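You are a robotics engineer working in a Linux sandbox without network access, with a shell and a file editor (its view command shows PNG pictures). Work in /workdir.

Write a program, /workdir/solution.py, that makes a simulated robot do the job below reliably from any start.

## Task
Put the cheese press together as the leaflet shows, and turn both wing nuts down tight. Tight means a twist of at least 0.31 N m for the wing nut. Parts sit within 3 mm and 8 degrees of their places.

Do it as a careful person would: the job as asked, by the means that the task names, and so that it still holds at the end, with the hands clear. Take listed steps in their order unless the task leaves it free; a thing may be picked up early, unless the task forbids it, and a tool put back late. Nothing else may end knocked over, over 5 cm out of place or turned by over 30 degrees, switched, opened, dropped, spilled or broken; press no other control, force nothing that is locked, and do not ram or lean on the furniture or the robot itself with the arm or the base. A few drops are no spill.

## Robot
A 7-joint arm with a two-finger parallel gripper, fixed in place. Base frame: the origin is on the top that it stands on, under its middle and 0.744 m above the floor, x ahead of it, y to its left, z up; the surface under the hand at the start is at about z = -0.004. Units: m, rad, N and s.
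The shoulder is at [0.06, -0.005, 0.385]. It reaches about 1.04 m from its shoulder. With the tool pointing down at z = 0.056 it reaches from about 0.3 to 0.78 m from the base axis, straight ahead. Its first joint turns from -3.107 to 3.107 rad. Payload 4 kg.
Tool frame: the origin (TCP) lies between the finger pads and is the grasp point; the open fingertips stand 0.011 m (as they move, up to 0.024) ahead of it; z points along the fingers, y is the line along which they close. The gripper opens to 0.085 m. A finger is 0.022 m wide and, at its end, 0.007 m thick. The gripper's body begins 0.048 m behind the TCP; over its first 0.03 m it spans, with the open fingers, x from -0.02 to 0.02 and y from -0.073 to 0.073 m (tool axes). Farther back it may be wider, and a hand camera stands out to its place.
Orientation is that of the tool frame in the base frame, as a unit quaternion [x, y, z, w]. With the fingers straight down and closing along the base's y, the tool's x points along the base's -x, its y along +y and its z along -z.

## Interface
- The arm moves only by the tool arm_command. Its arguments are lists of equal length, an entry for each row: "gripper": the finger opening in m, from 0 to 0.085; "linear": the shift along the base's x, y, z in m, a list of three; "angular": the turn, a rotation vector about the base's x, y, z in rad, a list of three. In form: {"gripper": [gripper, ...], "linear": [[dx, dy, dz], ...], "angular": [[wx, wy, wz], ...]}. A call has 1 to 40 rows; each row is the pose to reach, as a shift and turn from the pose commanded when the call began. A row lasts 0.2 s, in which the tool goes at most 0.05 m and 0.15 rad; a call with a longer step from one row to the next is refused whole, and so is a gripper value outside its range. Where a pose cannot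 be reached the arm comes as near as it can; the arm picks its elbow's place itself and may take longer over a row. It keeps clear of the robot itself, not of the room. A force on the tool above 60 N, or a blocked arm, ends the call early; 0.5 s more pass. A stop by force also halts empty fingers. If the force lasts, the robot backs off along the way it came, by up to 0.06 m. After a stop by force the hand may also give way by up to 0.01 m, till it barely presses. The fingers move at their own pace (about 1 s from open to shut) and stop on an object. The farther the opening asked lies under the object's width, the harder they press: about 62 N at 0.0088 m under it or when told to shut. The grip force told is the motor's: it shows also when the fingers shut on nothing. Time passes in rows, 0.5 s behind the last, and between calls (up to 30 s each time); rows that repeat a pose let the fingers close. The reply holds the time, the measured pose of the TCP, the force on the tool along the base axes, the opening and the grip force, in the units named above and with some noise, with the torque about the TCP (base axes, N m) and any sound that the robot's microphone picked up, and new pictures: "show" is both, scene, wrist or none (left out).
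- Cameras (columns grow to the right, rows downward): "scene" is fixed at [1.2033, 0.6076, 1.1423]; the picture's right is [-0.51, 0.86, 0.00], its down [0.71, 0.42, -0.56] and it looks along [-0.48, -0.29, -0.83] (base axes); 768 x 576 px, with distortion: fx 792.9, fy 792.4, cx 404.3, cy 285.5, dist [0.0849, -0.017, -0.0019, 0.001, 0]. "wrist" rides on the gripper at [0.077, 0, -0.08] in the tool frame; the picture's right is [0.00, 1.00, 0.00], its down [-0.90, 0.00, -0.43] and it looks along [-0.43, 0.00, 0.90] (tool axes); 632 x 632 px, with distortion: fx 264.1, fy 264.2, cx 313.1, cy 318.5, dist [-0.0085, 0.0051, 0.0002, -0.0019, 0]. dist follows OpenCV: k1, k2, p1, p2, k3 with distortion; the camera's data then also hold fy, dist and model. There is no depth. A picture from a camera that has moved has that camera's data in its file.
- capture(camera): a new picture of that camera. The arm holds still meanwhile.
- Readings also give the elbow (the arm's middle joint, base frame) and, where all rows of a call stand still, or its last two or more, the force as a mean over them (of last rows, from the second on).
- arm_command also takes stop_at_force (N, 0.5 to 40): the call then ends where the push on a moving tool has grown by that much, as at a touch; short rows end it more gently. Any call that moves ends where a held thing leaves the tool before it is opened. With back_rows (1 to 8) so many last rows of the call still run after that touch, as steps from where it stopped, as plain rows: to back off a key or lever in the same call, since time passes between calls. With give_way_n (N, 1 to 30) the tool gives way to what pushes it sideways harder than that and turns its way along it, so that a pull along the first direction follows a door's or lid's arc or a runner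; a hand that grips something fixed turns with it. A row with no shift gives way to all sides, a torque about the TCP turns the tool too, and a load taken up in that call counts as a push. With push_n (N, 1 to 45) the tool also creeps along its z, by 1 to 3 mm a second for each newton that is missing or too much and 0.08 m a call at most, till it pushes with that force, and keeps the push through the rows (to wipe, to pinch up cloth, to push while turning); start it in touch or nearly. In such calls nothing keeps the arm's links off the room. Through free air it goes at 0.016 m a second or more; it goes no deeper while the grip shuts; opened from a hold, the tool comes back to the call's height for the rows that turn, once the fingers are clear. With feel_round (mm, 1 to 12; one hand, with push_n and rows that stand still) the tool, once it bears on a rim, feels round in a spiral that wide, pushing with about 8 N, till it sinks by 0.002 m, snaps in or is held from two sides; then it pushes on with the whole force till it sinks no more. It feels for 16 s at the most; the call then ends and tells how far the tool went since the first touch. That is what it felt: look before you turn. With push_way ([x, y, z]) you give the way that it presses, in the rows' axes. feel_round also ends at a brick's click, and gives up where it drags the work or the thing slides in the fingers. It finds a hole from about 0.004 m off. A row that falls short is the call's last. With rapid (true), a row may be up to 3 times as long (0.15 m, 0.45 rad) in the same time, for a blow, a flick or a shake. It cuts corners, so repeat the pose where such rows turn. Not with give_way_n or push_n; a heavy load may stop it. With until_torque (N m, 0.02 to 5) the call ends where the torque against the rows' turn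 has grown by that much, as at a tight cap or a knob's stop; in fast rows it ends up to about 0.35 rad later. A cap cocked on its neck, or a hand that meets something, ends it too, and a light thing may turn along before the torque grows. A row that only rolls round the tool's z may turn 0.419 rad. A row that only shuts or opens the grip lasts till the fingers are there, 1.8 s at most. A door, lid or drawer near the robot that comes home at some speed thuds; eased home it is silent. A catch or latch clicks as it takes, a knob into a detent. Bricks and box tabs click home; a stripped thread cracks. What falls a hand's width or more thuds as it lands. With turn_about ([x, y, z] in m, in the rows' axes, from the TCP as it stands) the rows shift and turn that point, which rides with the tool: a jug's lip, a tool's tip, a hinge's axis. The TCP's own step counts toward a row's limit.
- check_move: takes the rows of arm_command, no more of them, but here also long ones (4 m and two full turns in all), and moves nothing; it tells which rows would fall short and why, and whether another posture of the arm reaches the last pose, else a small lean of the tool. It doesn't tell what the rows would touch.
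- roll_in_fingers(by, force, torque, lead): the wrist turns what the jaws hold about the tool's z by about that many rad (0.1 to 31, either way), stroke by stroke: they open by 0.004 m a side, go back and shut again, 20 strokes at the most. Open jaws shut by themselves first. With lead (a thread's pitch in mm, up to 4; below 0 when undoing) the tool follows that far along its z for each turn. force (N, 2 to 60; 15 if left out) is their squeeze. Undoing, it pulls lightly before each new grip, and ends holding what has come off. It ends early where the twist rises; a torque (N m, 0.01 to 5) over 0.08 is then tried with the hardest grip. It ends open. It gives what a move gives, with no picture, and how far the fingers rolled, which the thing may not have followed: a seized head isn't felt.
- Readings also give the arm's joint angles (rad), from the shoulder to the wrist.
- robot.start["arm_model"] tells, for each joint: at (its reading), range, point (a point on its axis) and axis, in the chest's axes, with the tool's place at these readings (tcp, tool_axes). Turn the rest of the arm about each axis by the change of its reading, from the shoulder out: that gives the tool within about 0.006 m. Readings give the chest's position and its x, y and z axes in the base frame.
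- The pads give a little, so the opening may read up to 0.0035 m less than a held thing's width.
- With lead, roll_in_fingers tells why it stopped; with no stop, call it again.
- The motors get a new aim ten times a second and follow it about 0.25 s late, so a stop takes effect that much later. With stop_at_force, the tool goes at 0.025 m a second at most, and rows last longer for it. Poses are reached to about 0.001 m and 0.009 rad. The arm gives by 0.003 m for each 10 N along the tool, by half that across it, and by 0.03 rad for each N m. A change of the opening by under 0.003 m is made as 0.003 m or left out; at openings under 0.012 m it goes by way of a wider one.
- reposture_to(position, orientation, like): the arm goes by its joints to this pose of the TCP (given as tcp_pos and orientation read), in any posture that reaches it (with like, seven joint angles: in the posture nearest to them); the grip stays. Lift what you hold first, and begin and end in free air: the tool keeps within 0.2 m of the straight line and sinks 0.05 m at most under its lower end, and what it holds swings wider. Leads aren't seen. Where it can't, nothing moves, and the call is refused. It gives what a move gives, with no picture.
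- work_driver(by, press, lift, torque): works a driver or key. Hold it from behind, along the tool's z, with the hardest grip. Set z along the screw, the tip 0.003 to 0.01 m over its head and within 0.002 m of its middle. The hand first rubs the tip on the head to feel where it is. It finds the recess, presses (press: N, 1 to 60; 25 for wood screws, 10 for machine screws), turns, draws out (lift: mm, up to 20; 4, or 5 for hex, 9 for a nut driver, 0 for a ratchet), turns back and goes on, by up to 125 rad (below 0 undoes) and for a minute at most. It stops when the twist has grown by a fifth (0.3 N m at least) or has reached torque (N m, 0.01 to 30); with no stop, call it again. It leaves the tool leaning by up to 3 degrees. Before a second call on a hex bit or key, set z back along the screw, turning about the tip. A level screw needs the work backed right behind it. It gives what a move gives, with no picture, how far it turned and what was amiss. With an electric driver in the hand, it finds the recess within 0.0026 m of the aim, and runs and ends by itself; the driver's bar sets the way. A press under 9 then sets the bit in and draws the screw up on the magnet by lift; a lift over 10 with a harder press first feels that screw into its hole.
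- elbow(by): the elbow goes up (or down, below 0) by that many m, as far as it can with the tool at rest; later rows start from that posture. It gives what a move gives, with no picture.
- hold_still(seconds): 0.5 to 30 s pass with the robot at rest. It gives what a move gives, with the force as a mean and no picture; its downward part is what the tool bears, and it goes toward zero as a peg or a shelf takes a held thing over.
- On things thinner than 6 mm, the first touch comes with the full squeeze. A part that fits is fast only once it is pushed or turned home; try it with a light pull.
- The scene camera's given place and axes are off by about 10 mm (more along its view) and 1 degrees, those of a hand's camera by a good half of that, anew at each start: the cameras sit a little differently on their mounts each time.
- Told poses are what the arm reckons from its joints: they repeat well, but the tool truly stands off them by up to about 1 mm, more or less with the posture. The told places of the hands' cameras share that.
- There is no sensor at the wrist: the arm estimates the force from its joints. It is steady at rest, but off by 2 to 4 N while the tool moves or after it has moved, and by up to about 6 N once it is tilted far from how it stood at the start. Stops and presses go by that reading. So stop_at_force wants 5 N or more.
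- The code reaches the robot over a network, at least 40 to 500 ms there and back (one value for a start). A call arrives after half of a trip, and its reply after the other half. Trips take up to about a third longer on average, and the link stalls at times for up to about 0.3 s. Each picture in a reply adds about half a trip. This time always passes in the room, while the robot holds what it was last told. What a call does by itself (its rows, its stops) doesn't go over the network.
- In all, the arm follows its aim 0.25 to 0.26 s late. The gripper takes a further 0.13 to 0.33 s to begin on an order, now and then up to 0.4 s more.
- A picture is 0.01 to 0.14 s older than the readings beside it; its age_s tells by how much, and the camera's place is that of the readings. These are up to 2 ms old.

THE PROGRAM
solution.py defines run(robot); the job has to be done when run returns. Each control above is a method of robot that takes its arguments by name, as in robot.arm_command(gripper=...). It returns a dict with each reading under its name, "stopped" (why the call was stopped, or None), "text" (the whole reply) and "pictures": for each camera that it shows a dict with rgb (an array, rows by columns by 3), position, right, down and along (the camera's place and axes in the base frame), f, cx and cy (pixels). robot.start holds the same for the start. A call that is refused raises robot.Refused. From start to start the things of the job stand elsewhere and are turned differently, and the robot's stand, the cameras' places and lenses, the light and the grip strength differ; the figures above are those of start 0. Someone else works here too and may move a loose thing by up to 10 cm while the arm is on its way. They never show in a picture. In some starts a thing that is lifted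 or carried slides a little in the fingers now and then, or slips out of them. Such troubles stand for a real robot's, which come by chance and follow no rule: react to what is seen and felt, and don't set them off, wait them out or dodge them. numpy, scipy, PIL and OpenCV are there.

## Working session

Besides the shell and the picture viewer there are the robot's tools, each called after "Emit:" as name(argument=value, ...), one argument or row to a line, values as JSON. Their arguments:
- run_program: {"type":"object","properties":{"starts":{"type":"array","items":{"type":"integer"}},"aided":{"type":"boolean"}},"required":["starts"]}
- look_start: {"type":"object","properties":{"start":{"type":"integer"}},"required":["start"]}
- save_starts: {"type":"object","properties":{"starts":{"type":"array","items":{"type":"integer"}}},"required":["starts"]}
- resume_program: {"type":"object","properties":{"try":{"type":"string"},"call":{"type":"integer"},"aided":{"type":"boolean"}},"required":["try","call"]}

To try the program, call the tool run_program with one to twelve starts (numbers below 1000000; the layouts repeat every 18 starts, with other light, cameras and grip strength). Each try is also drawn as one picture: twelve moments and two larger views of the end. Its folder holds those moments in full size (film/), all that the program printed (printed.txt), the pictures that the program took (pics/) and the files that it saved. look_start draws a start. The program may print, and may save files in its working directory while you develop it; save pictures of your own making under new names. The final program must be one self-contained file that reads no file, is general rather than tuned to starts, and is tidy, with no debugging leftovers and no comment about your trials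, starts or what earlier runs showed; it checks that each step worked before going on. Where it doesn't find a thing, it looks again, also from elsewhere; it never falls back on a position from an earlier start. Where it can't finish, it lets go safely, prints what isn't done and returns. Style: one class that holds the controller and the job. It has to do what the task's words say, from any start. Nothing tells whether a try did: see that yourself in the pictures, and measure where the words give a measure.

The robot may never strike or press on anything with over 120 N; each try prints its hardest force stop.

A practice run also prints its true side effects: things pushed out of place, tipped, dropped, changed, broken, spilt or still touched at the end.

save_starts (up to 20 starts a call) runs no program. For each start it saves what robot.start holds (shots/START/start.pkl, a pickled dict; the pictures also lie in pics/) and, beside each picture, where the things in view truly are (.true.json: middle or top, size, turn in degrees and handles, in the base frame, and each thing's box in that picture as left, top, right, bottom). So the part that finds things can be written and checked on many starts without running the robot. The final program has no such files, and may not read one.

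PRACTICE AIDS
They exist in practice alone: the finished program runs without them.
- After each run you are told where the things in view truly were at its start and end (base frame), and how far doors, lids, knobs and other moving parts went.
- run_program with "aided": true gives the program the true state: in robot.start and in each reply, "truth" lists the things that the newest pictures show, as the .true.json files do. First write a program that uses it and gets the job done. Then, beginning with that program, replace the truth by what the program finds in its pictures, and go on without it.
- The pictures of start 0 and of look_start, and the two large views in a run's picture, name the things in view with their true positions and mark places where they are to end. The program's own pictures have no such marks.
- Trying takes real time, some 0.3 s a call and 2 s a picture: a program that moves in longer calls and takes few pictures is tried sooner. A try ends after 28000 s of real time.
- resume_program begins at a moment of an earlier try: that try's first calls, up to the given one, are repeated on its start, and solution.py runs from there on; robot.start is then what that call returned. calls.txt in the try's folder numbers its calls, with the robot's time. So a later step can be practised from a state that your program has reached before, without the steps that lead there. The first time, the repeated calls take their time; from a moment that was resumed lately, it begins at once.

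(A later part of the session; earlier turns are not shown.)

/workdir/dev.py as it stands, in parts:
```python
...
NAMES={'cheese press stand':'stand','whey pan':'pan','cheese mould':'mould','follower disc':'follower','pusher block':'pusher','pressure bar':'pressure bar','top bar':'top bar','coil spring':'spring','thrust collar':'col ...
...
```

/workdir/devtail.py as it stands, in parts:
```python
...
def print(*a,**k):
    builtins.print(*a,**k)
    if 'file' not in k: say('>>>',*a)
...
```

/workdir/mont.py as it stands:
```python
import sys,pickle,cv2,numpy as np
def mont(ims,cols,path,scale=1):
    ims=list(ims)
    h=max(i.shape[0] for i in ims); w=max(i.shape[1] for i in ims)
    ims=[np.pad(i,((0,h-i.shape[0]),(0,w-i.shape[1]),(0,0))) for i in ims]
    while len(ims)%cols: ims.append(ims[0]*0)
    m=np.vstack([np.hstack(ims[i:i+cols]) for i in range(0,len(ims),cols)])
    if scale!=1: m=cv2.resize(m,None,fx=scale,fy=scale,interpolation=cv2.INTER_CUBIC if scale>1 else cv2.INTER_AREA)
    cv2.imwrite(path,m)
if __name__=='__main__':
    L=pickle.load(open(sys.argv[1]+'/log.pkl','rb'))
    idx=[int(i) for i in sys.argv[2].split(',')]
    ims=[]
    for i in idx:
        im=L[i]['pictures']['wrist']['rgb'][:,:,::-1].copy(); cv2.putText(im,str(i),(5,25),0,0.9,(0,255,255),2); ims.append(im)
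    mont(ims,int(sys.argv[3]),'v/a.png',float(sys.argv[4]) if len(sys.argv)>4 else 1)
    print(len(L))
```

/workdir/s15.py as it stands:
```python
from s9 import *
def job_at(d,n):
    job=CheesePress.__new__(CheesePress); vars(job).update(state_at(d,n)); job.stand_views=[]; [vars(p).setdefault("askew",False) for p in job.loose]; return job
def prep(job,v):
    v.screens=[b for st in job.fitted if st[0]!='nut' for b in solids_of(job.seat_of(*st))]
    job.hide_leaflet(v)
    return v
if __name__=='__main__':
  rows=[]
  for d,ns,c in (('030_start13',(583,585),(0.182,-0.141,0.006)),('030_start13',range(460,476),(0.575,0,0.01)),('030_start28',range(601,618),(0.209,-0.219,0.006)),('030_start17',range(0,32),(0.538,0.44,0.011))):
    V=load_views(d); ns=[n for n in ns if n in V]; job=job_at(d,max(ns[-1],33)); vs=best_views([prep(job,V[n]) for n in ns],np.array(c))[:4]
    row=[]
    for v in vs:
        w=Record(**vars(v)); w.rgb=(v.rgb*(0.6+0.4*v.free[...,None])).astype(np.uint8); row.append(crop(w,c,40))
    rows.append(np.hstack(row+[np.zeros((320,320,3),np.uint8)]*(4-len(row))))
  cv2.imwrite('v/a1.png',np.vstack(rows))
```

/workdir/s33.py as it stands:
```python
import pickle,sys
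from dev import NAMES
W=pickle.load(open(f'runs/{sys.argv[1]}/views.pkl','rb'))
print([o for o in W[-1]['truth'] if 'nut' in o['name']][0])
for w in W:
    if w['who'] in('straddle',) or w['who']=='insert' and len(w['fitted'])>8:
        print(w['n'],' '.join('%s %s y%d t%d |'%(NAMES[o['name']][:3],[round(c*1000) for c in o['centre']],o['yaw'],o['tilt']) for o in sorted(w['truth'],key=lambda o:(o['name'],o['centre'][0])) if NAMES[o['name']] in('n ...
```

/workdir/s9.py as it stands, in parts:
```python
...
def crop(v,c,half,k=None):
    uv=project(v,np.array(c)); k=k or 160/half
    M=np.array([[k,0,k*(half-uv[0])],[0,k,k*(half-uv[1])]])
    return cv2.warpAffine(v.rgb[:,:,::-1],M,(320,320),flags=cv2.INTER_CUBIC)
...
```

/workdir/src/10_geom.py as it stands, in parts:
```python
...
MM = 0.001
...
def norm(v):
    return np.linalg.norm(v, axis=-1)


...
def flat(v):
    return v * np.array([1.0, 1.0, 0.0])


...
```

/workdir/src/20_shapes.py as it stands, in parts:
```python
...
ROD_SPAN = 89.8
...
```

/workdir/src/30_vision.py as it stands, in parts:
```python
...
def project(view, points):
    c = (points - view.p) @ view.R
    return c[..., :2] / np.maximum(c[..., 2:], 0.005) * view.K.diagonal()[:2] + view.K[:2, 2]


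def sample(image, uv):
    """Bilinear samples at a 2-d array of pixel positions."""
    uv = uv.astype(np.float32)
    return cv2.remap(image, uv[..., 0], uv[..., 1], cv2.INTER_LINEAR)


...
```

```bash
cd /workdir && for d in $(ls runs | grep -E '^0(2[4-9]|3[0-2])'); do if grep -q twist runs/$d/log.txt 2>/dev/null; then echo -n "$d: "; grep -E "stroke|twist|tight" runs/$d/log.txt | sed -E 's/\[[0-9]+\] +//; s/stroke (.)[a-z]+ depth ([0-9.]+) w 0.0(.).*/\1\2(\3)/; s/twist /=/' | cut -c1-30 | tr '\n' ' '; echo; [ -f runs/$d/views.pkl ] && python3 s33.py $d | sed -n '2p;$p' | sed -E 's/\[[-0-9]+, [-0-9]+, ([-0-9]+)\] y[-0-9]+/\1/g'; fi; done
```

```text
027_start4: T8.30(4) T8.32(1) =0.59 T7.64(4) T7.66(1) =0.57 T8.35(1) =0.56 
345 sta 99 t0 | pre 128 t0 | col 190 t0 | col 190 t0 | top 181 t0 | nut 210 t0 | nut 8 t0 |
487 sta 99 t0 | pre 128 t0 | col 189 t0 | col 189 t0 | top 180 t0 | nut 205 t0 | nut 205 t0 |
028_start0: T3.07(3) T7.85(3) T7.87(1) =0.69 T7.42(3) T7.44(1) =0.70 T7.89(1) =0.87 
359 sta 96 t0 | pre 124 t0 | col 184 t0 | col 184 t0 | top 175 t0 | nut 7 t0 | nut 7 t0 |
567 sta 96 t0 | pre 123 t0 | col 183 t0 | col 183 t0 | top 174 t0 | nut 199 t0 | nut 198 t0 |
028_start12: T8.38(4) T8.44(1) =0.58 T8.07(4) T8.12(1) =0.65 T8.46(1) =0.74 
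346 sta 103 t0 | pre 133 t0 | col 196 t0 | col 196 t0 | top 186 t0 | nut 10 t0 | nut 5 t119 |
573 sta 103 t0 | pre 132 t0 | col 194 t0 | col 195 t0 | top 185 t0 | nut 211 t0 | nut 212 t0 |
028_start2: T9.34(4) T9.35(1) =0.89 T7.56(4) T7.60(1) =0.70 T9.36(1) =0.57 
322 sta 95 t0 | pre 123 t0 | col 181 t0 | col 181 t0 | top 173 t0 | nut 4 t119 | nut 8 t0 |
550 sta 95 t0 | pre 122 t0 | col 181 t0 | col 180 t0 | top 171 t0 | nut 196 t0 | nut 195 t0 |
028_start6: T10.51(4) T10.52(1) =0.85 
328 sta 92 t0 | pre 121 t0 | col 182 t0 | col 182 t0 | top 173 t0 | nut -2 t119 | nut 2 t0 |
717 sta 92 t0 | pre 120 t1 | col 184 t1 | col 179 t1 | top 172 t1 | nut 200 t0 | nut 195 t0 |
028_start7: T9.92(3) T9.95(1) =0.76 T8.63(4) T8.66(1) =0.70 T9.98(1) =0.77 
670 sta 100 t0 | pre 130 t1 | col 194 t1 | col 192 t1 | top 183 t1 | nut 6 t0 | nut 2 t119 |
879 sta 100 t0 | pre 129 t0 | col 191 t0 | col 192 t0 | top 182 t0 | nut 207 t0 | nut 209 t0 |
030_start13: T9.97(4) T10.04(1) =0.62 T9.07(4) T9.14(1) =0.60 T10.08(1) =0.72 >>> The press is put together, 
384 sta 102 t0 | pre 132 t0 | col 194 t0 | col 194 t0 | top 185 t0 | nut 5 t119 | nut 10 t0 |
852 sta 102 t0 | pre 131 t0 | col 194 t0 | col 193 t0 | top 184 t0 | nut 210 t0 | nut 209 t0 |
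030_start14: T8.45(3) T8.47(1) =0.98 T8.01(3) T8.04(1) =0.89 T8.49(1) =0.72 >>> The press is put together, 
299 sta 94 t0 | pre 122 t0 | col 183 t0 | col 183 t0 | top 174 t0 | nut 1 t119 | nut 5 t0 |
520 sta 94 t0 | pre 122 t0 | col 182 t0 | col 181 t0 | top 173 t0 | nut 197 t0 | nut 197 t0 |
030_start15: T9.62(3) T9.66(1) =0.64 T8.95(4) T8.98(1) =0.78 T9.88(4) T9.89(1) =0.70 T9.01(4) T9.07(1) =0.70 T9.91(1) =0.58 >>> The press is put together, 
304 sta 97 t0 | pre 125 t1 | col 183 t1 | col 184 t1 | top 175 t1 | nut 10 t0 | nut 6 t119 |
630 sta 97 t0 | pre 124 t0 | col 182 t0 | col 182 t0 | top 173 t0 | nut 198 t0 | nut 197 t0 |
030_start28: T8.38(4) T8.43(1) =0.79 T8.26(4) T8.28(1) =0.71 T8.43(1) =0.64 >>> The press is put together, 
381 sta 98 t0 | pre 126 t0 | col 187 t0 | col 187 t0 | top 178 t0 | nut 9 t0 | nut 4 t119 |
859 sta 98 t0 | pre 125 t0 | col 186 t0 | col 185 t0 | top 176 t0 | nut 201 t0 | nut 201 t0 |
030_start6: T8.74(4) T8.77(1) =0.73 T8.78(4) T8.81(1) =0.76 T8.59(4) T8.61(1) =0.62 T8.81(1) =0.75 >>> The press is put together, 
318 sta 92 t0 | pre 121 t0 | col 182 t0 | col 182 t0 | top 173 t0 | nut -2 t119 | nut 2 t0 |
610 sta 92 t0 | pre 120 t0 | col 181 t0 | col 181 t0 | top 172 t0 | nut 197 t0 | nut 197 t0 |
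030_start8: T7.66(4) T9.47(4) T9.50(1) =0.74 T7.67(4) T7.68(1) T7.70(4) T7.70(1) T7.71(4) T7.71(1) T7.72(4) T7.72(1) T7.74(4) T7.76(1) T7.77(4) >>> Setback: a nut doesn't com T9.53(4) T9.56(1) =0.63 T7.78(4) T7.80(1) T7.81(4) T7.82(1) =0.47 T9.57(1) =0.80 >>> The press is put together, 
309 sta 98 t0 | pre 127 t1 | col 189 t1 | col 187 t1 | top 179 t1 | nut 4 t119 | nut 4 t119 |
857 sta 98 t0 | pre 126 t1 | col 188 t1 | col 186 t1 | top 178 t1 | nut 204 t1 | nut 202 t0 |
030_start9: T10.59(4) T10.64(1) =0.81 T9.82(4) T9.86(1) =0.66 T10.66(1) =0.58 >>> The press is put together, 
298 sta 100 t0 | pre 130 t0 | col 193 t0 | col 193 t0 | top 183 t0 | nut 2 t119 | nut 6 t0 |
651 sta 100 t0 | pre 128 t0 | col 192 t0 | col 191 t0 | top 182 t0 | nut 209 t0 | nut 207 t0 |
```

```bash
cd /workdir && cat > s34.py <<'E'
import pickle,sys,numpy as np
from dev import NAMES
W=pickle.load(open(f'runs/{sys.argv[1]}/views.pkl','rb'))
order=['stand','pan','mould','follower','pusher','pressure bar','spring','top bar','collar','nut']
last=None
for w in W:
    if w['who'] in('straddle','insert','main'):
        st=[o for o in w['truth'] if NAMES[o['name']]=='stand'][0]; c=np.array(st['centre'])
        T=[o for o in w['truth'] if NAMES[o['name']] in order and np.linalg.norm((o['centre']-c)[:2])<0.1]
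        s=' '.join('%s %d..%d%s|'%(NAMES[o['name']][:3],*[round(z*1000) for z in o['foot_top_z']],' t%d'%o['tilt'] if o['tilt'] else '') for o in sorted(T,key=lambda o:(order.index(NAMES[o['name']]),o['centre'][0])))
        if s!=last: print(w['n'],s)
        last=s
E
for d in 035_start40 027_start4 035_start52 030_start8; do echo $d; python3 s34.py $d; done
```

```text
035_start40
88 sta -3..202| pan 27..46|
115 sta -3..202| pan 27..46| mou 31..100|
141 sta -3..202| pan 27..46| mou 31..100| fol 35..86|
165 sta -3..202| pan 27..46| mou 31..100| fol 34..86| pus 43..129|
221 sta -3..202| pan 27..46| mou 31..100| fol 34..86| pus 43..129| pre 120..137|
244 sta -3..202| pan 27..46| mou 31..100| fol 34..86| pus 43..129| pre 119..137| spr 137..176|
268 sta -3..202| pan 27..46| mou 31..100| fol 34..86| pus 43..129| pre 120..137| spr 137..176| spr 137..176|
293 sta -3..202| pan 27..46| mou 31..100| fol 34..86| pus 43..129| pre 119..138 t1| spr 138..177 t1| spr 136..175 t1| top 175..187 t1|
317 sta -3..202| pan 27..46| mou 31..100| fol 34..86| pus 43..129| pre 119..138 t1| spr 138..177 t1| spr 136..175 t1| top 175..187 t1| col 185..194 t1|
343 sta -3..202| pan 27..46| mou 31..100| fol 34..86| pus 43..129| pre 119..138 t1| spr 138..177 t1| spr 136..175 t1| top 175..187 t1| col 186..195 t1| col 185..194 t1|
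374 sta -3..202| pan 27..46| mou 31..100| fol 34..86| pus 43..129| pre 119..138 t1| spr 138..177 t1| spr 136..175 t1| top 175..187 t1| col 186..195 t1| col 185..194 t1| nut 199..222|
403 sta -3..202| pan 27..46| mou 31..100| fol 34..86| pus 43..129| pre 119..138 t1| spr 138..177 t1| spr 136..175 t1| top 175..187 t1| col 186..195 t1| col 185..194 t1| nut 199..222| nut 199..222|
433 sta -3..202| pan 27..46| mou 31..100| fol 34..86| pus 43..129| pre 120..137| spr 137..176| spr 137..176| top 177..187| col 186..195| col 186..195| nut 195..218| nut 199..222|
472 sta -3..202| pan 27..46| mou 30..100| fol 34..86| pus 42..129 t1| pre 117..138 t1| spr 138..177 t1| spr 135..174 t1| top 174..187 t1| col 186..195 t1| col 183..192 t1| nut 195..219| nut 192..216|
508 sta -3..202| pan 27..46| mou 30..100| fol 34..86| pus 42..129 t1| pre 117..138 t1| spr 138..177 t1| spr 135..174 t1| top 174..187 t1| col 186..195 t1| col 183..193 t1| nut 195..219| nut 192..216|
552 sta -3..202| pan 27..46| mou 30..100| fol 34..86| pus 43..129| pre 118..138 t1| spr 138..177 t1| spr 136..174 t1| top 174..187 t1| col 186..195 t1| col 184..193 t1| nut 195..219| nut 193..216|
596 sta -3..202| pan 27..46| mou 30..100| fol 34..86| pus 43..129| pre 118..138 t1| spr 138..177 t1| spr 136..175 t1| top 174..187 t1| col 186..195 t1| col 184..193 t1| nut 195..219| nut 193..216|
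740 sta -3..202| pan 27..46| mou 30..100| fol 34..86| pus 43..129| pre 118..138 t1| spr 138..177 t1| spr 136..175 t1| top 174..187 t1| col 186..195 t1| col 184..193 t1| nut 195..219 t1| nut 193..216|
819 sta -3..202| pan 27..46| mou 30..100| fol 34..86| pus 43..129| pre 118..138 t1| spr 138..177 t1| spr 135..174 t1| top 174..187 t1| col 186..195 t1| col 184..193 t1| nut 195..219 t1| nut 193..216|
826 sta -3..202| pan 27..46| mou 30..100| fol 34..85| pus 42..129 t1| pre 117..138 t1| spr 138..177 t1| spr 135..174 t1| top 174..187 t1| col 186..195 t1| col 183..192 t1| nut 195..219 t1| nut 192..216|
855 sta -3..202| pan 27..46| mou 30..100| fol 34..86| pus 42..129 t1| pre 117..138 t1| spr 138..177 t1| spr 135..174 t1| top 174..187 t1| col 186..195 t1| col 183..192 t1| nut 195..219 t1| nut 192..216|
027_start4
345 sta -3..202| pan 27..46| mou 31..100| fol 34..86| pus 43..129| pre 120..137| spr 137..176| spr 137..176| top 176..186| col 186..194| col 186..194| nut 199..222|
375 sta -3..202| pan 27..46| mou 31..100| fol 34..86| pus 43..129| pre 120..137| spr 137..176| spr 137..176| top 176..186| col 186..194| col 186..194| nut 199..222| nut 199..222|
406 sta -3..202| pan 27..46| mou 31..100| fol 34..86| pus 43..129| pre 120..137| spr 137..176| spr 137..176| top 176..186| col 186..194| col 186..194| nut 194..218| nut 199..222|
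445 sta -3..202| pan 27..46| mou 30..100| fol 34..86| pus 43..129| pre 118..138| spr 137..176| spr 136..175| top 174..186| col 186..195| col 184..193| nut 194..218| nut 193..216|
470 sta -3..202| pan 26..46| mou 30..100| fol 34..85| pus 42..129| pre 119..137| spr 137..175| spr 136..175| top 175..185| col 185..194| col 184..193| nut 194..217| nut 193..216|
035_start52
86 sta -9..188| pan 20..39|
109 sta -9..188| pan 20..39| mou 24..91|
133 sta -9..188| pan 20..39| mou 24..91| fol 27..77|
157 sta -9..188| pan 20..39| mou 24..91| fol 27..77| pus 36..118|
217 sta -9..188| pan 20..39| mou 24..91| fol 27..77| pus 36..118| pre 109..126|
242 sta -9..188| pan 20..39| mou 24..91| fol 27..77| pus 36..118| pre 109..126| spr 126..163|
266 sta -9..188| pan 20..39| mou 24..91| fol 27..77| pus 36..118| pre 109..126| spr 126..163| spr 126..163|
292 sta -9..188| pan 20..39| mou 24..90| fol 27..77| pus 36..118| pre 109..126| spr 126..163| spr 126..163| top 163..172|
316 sta -9..188| pan 20..39| mou 24..90| fol 27..77| pus 36..118| pre 109..126| spr 126..163| spr 126..163| top 163..172| col 172..180|
341 sta -9..188| pan 20..39| mou 24..90| fol 27..77| pus 36..118| pre 109..126| spr 126..163| spr 126..163| top 163..172| col 172..180| col 172..180|
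369 sta -9..188| pan 20..39| mou 24..90| fol 27..77| pus 36..118| pre 109..126| spr 126..163| spr 126..163| top 163..172| col 172..180| col 172..180| nut 185..207|
440 sta -9..188| pan 20..39| mou 24..90| fol 27..77| pus 36..118| pre 109..126| spr 126..163| spr 126..163| top 163..172| col 172..180| col 172..180| nut 185..207| nut 185..207|
474 sta -9..188| pan 20..39| mou 24..91| fol 27..77| pus 36..118| pre 108..127 t1| spr 125..162 t1| spr 127..164 t1| top 162..173 t1| col 171..180| col 173..182 t1| nut 180..202| nut 185..207|
497 sta -9..188| pan 20..39| mou 24..91| fol 27..77| pus 36..118| pre 108..127 t1| spr 125..162 t1| spr 127..164 t1| top 162..173 t1| col 171..180| col 173..181| nut 180..202| nut 181..204|
637 sta -9..188| pan 20..39| mou 24..91| fol 27..77| pus 36..118| pre 108..127 t1| spr 125..162 t1| spr 127..164 t1| top 162..173 t1| col 171..180| col 173..181 t1| nut 180..202| nut 181..204|
709 sta -9..188| pan 20..39| mou 24..91| fol 27..77| pus 36..118| pre 108..127 t1| spr 125..162 t1| spr 127..164 t1| top 162..173 t1| col 171..180 t1| col 173..181 t1| nut 180..202| nut 181..204|
864 sta -9..188| pan 20..39| mou 24..91| fol 27..77| pus 36..118| pre 108..127 t1| spr 125..162 t1| spr 127..164 t1| top 162..173 t1| col 171..180 t1| col 173..181 t1| nut 180..202| nut 181..204 t1|
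875 sta -9..188| pan 20..39| mou 23..90| fol 27..76| pus 35..118| pre 107..127 t1| spr 124..162 t1| spr 127..164 t1| top 161..173 t1| col 171..179 t1| col 173..181 t1| nut 179..201| nut 181..204 t1|
030_start8
83 sta -3..200| pan 27..46|
105 sta -3..200| pan 27..46| mou 30..99|
130 sta -3..200| pan 27..46| mou 30..99| fol 34..85|
154 sta -3..200| pan 27..46| mou 30..99| fol 34..85| pus 43..128|
196 sta -3..200| pan 27..46| mou 30..99| fol 34..85| pus 43..128| pre 118..136|
219 sta -3..200| pan 27..46| mou 30..99| fol 34..85| pus 43..128| pre 118..136| spr 135..174|
240 sta -3..200| pan 27..46| mou 30..99| fol 34..85| pus 43..128| pre 118..135| spr 135..174| spr 135..174|
263 sta -3..200| pan 27..46| mou 30..99| fol 34..85| pus 43..128| pre 117..137 t1| spr 136..175 t1| spr 135..173 t1| top 173..184 t1|
286 sta -3..200| pan 27..46| mou 30..99| fol 34..85| pus 43..128| pre 117..137 t1| spr 136..175 t1| spr 135..173 t1| top 173..184 t1| col 182..191 t1|
309 sta -3..200| pan 27..46| mou 30..99| fol 34..85| pus 43..128| pre 117..137 t1| spr 136..175 t1| spr 135..173 t1| top 173..184 t1| col 184..193 t1| col 182..191 t1|
382 sta -3..200| pan 27..46| mou 30..99| fol 34..85| pus 43..128| pre 117..137 t1| spr 136..175 t1| spr 135..173 t1| top 173..184 t1| col 184..193 t1| col 182..191 t1| nut 197..220|
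451 sta -3..200| pan 27..46| mou 30..99| fol 34..85| pus 43..128| pre 117..137 t1| spr 136..175 t1| spr 135..173 t1| top 173..184 t1| col 184..193 t1| col 182..191 t1| nut 198..221| nut 197..220|
490 sta -3..200| pan 27..46| mou 30..99| fol 34..85| pus 43..128| pre 118..136| spr 135..174| spr 135..174| top 175..184| col 184..193| col 184..193| nut 193..216| nut 197..220|
533 sta -3..200| pan 26..46| mou 30..99| fol 34..85| pus 42..128 t1| pre 116..137 t1| spr 136..175 t1| spr 134..172 t1| top 172..185 t1| col 184..193 t1| col 181..190 t1| nut 193..216| nut 190..213|
557 sta -3..200| pan 26..46| mou 30..99| fol 34..85| pus 42..128 t1| pre 116..137 t1| spr 136..175 t1| spr 133..172 t1| top 172..185 t1| col 184..193 t1| col 181..190 t1| nut 193..216| nut 190..213|
729 sta -3..200| pan 26..46| mou 30..99| fol 34..85| pus 42..128 t1| pre 116..137 t1| spr 136..175 t1| spr 133..172 t1| top 172..185 t1| col 184..193 t1| col 181..190 t1| nut 193..216 t1| nut 190..213|
767 sta -3..200| pan 26..46| mou 30..99| fol 34..85| pus 42..128 t1| pre 116..137 t1| spr 136..175 t1| spr 133..172 t1| top 172..185 t1| col 184..193 t1| col 181..190 t1| nut 193..216| nut 190..213|
857 sta -3..200| pan 26..46| mou 30..99| fol 34..85| pus 42..128 t1| pre 116..137 t1| spr 136..175 t1| spr 133..172 t1| top 172..185 t1| col 184..193 t1| col 181..190 t1| nut 193..216 t1| nut 190..213|
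```

```bash
cd /workdir && grep -h -A1 "middle at" runs/03[0-5]_*/log.txt | cut -c1-100 | head -60; cat > s35.py <<'E'
from s17 import *
d='035_start39'; V=load_views(d); ims=[]
ns=[n for n in V if V.who(n) in('aim','insert')][:14]
for n in ns:
    v=V[n]; st=v.info.stand
    for sd in(1,-1):
        c=st.p+st.R@np.array([sd*ROD_SPAN,0,178])*st.scale*MM; uv=project(v,c)
        if sample(v.free,uv[None,None])[0,0]:
            side=norm(flat(c-v.p))/norm(c-v.p); ims.append((side/norm(c-v.p),crop(v,c,50)))
ims=[i for _,i in sorted(ims,key=lambda a:-a[0])[:8]]
cv2.imwrite('v/a1.png',np.vstack([np.hstack(ims[:4]),np.hstack(ims[4:])]))
E
python3 s35.py
```

```text
[263]   middle at z 157.4 [0.86 0.13] -2.0
[265]   lowered: off [ 1.2  0.3 -0.6]
--
[326]   middle at z 205.8 [1.1  0.71] 1.0
[328]   lowered: off [ 1.   0.2 -0.8]
--
[215]   middle at z 200.0 [-0.45  0.08] 1.0
[219]   lowered: off [-0.6 -0.1  0.6]
--
[259]   middle at z 145.6 [-0.32 -0.24] -2.0
[261]   lowered: off [-0.8 -0.8 -0.5]
--
[213]   middle at z 201.0 [-0.12  0.36] -1.0
[216]   lowered: off [ 0.2  0.2 -0.9]
--
[216]   middle at z 202.8 [0.43 0.32] -1.0
[218]   lowered: off [ 0.3  0.7 -0.9]
--
[212]   middle at z 185.5 [-0.3   0.06] -3.0
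[214]   lowered: off [0.  0.2 0.5]
```

View /workdir/v/a1.png

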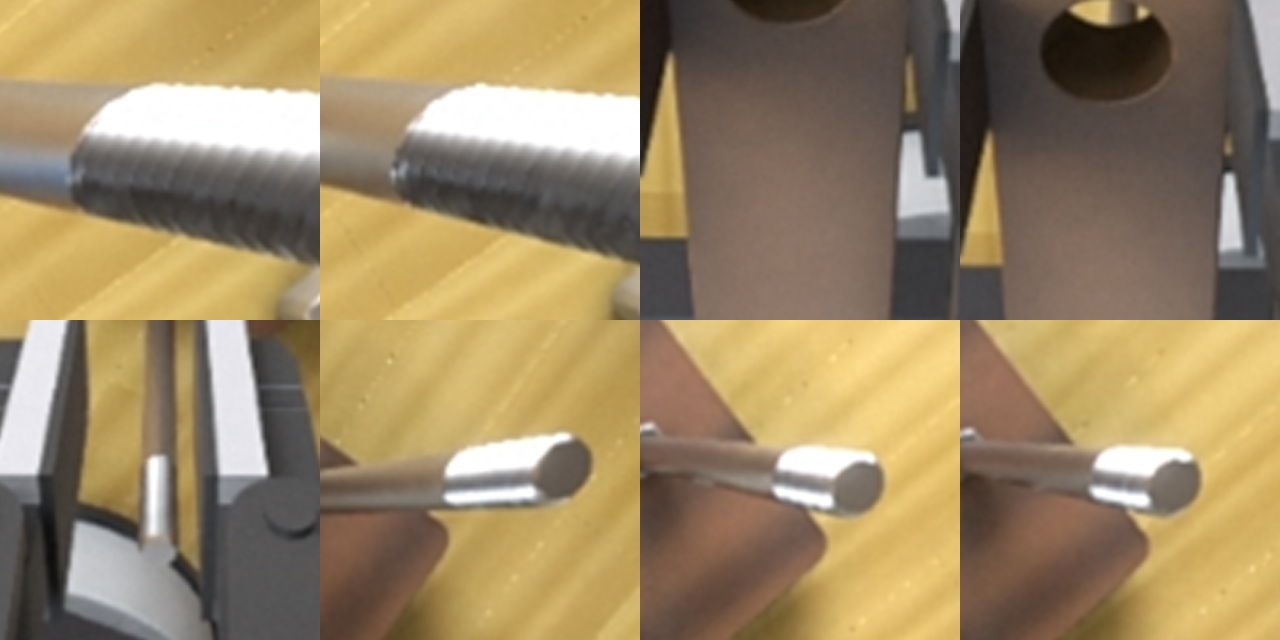

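```bash
cd /workdir && ls && wc -l src/*.py && cat build.sh devopts.py && ls runs | tail -12
```

```text
__pycache__
build.sh
cal.py
dev.py
devopts.py
devtail.py
ed.py
exp1.py
exp2.py
kin.py
lay.py
lib.py
mont.py
o1.txt
o2.txt
p1.py
p10.py
p2.py
p3.py
p4.py
p5.py
p6.py
p7.py
p8.py
p9.py
pics
prof.py
prof2.py
prof3.py
runs
s10.py
s11.py
s12.py
s13.py
s14.py
s15.py
s16.py
s17.py
s18.py
s19.py
s2.py
s20.py
s21.py
s22.py
s23.py
s24.py
s25.py
s26.py
s27.py
s28.py
s29.py
s3.py
s30.py
s31.py
s32.py
s33.py
s34.py
s35.py
s4.py
s5.py
s6.py
s7.py
s8.py
s9.py
shots
show.sh
solution.py
src
start0
survey_exp.py
t1.py
t2.py
t3.py
t4.py
t5.py
t6.py
t7.py
tw.sh
v
   61 src/10_geom.py
  152 src/20_shapes.py
  306 src/30_vision.py
  189 src/40_space.py
   95 src/45_find.py
  140 src/47_grips.py
  805 src/50_press.py
 1748 total
#!/bin/bash
cd /workdir
if [ "$1" = final ]; then cat src/*.py > solution.py; else cat src/*.py devtail.py > solution.py; fi
python3 -m py_compile solution.py && wc -l solution.py
def main(job): job.assemble()
034_start20
034_start21
034_start22
034_start24
034_start25
034_start26
034_start34
035_start38
035_start39
035_start40
035_start48
035_start52
```

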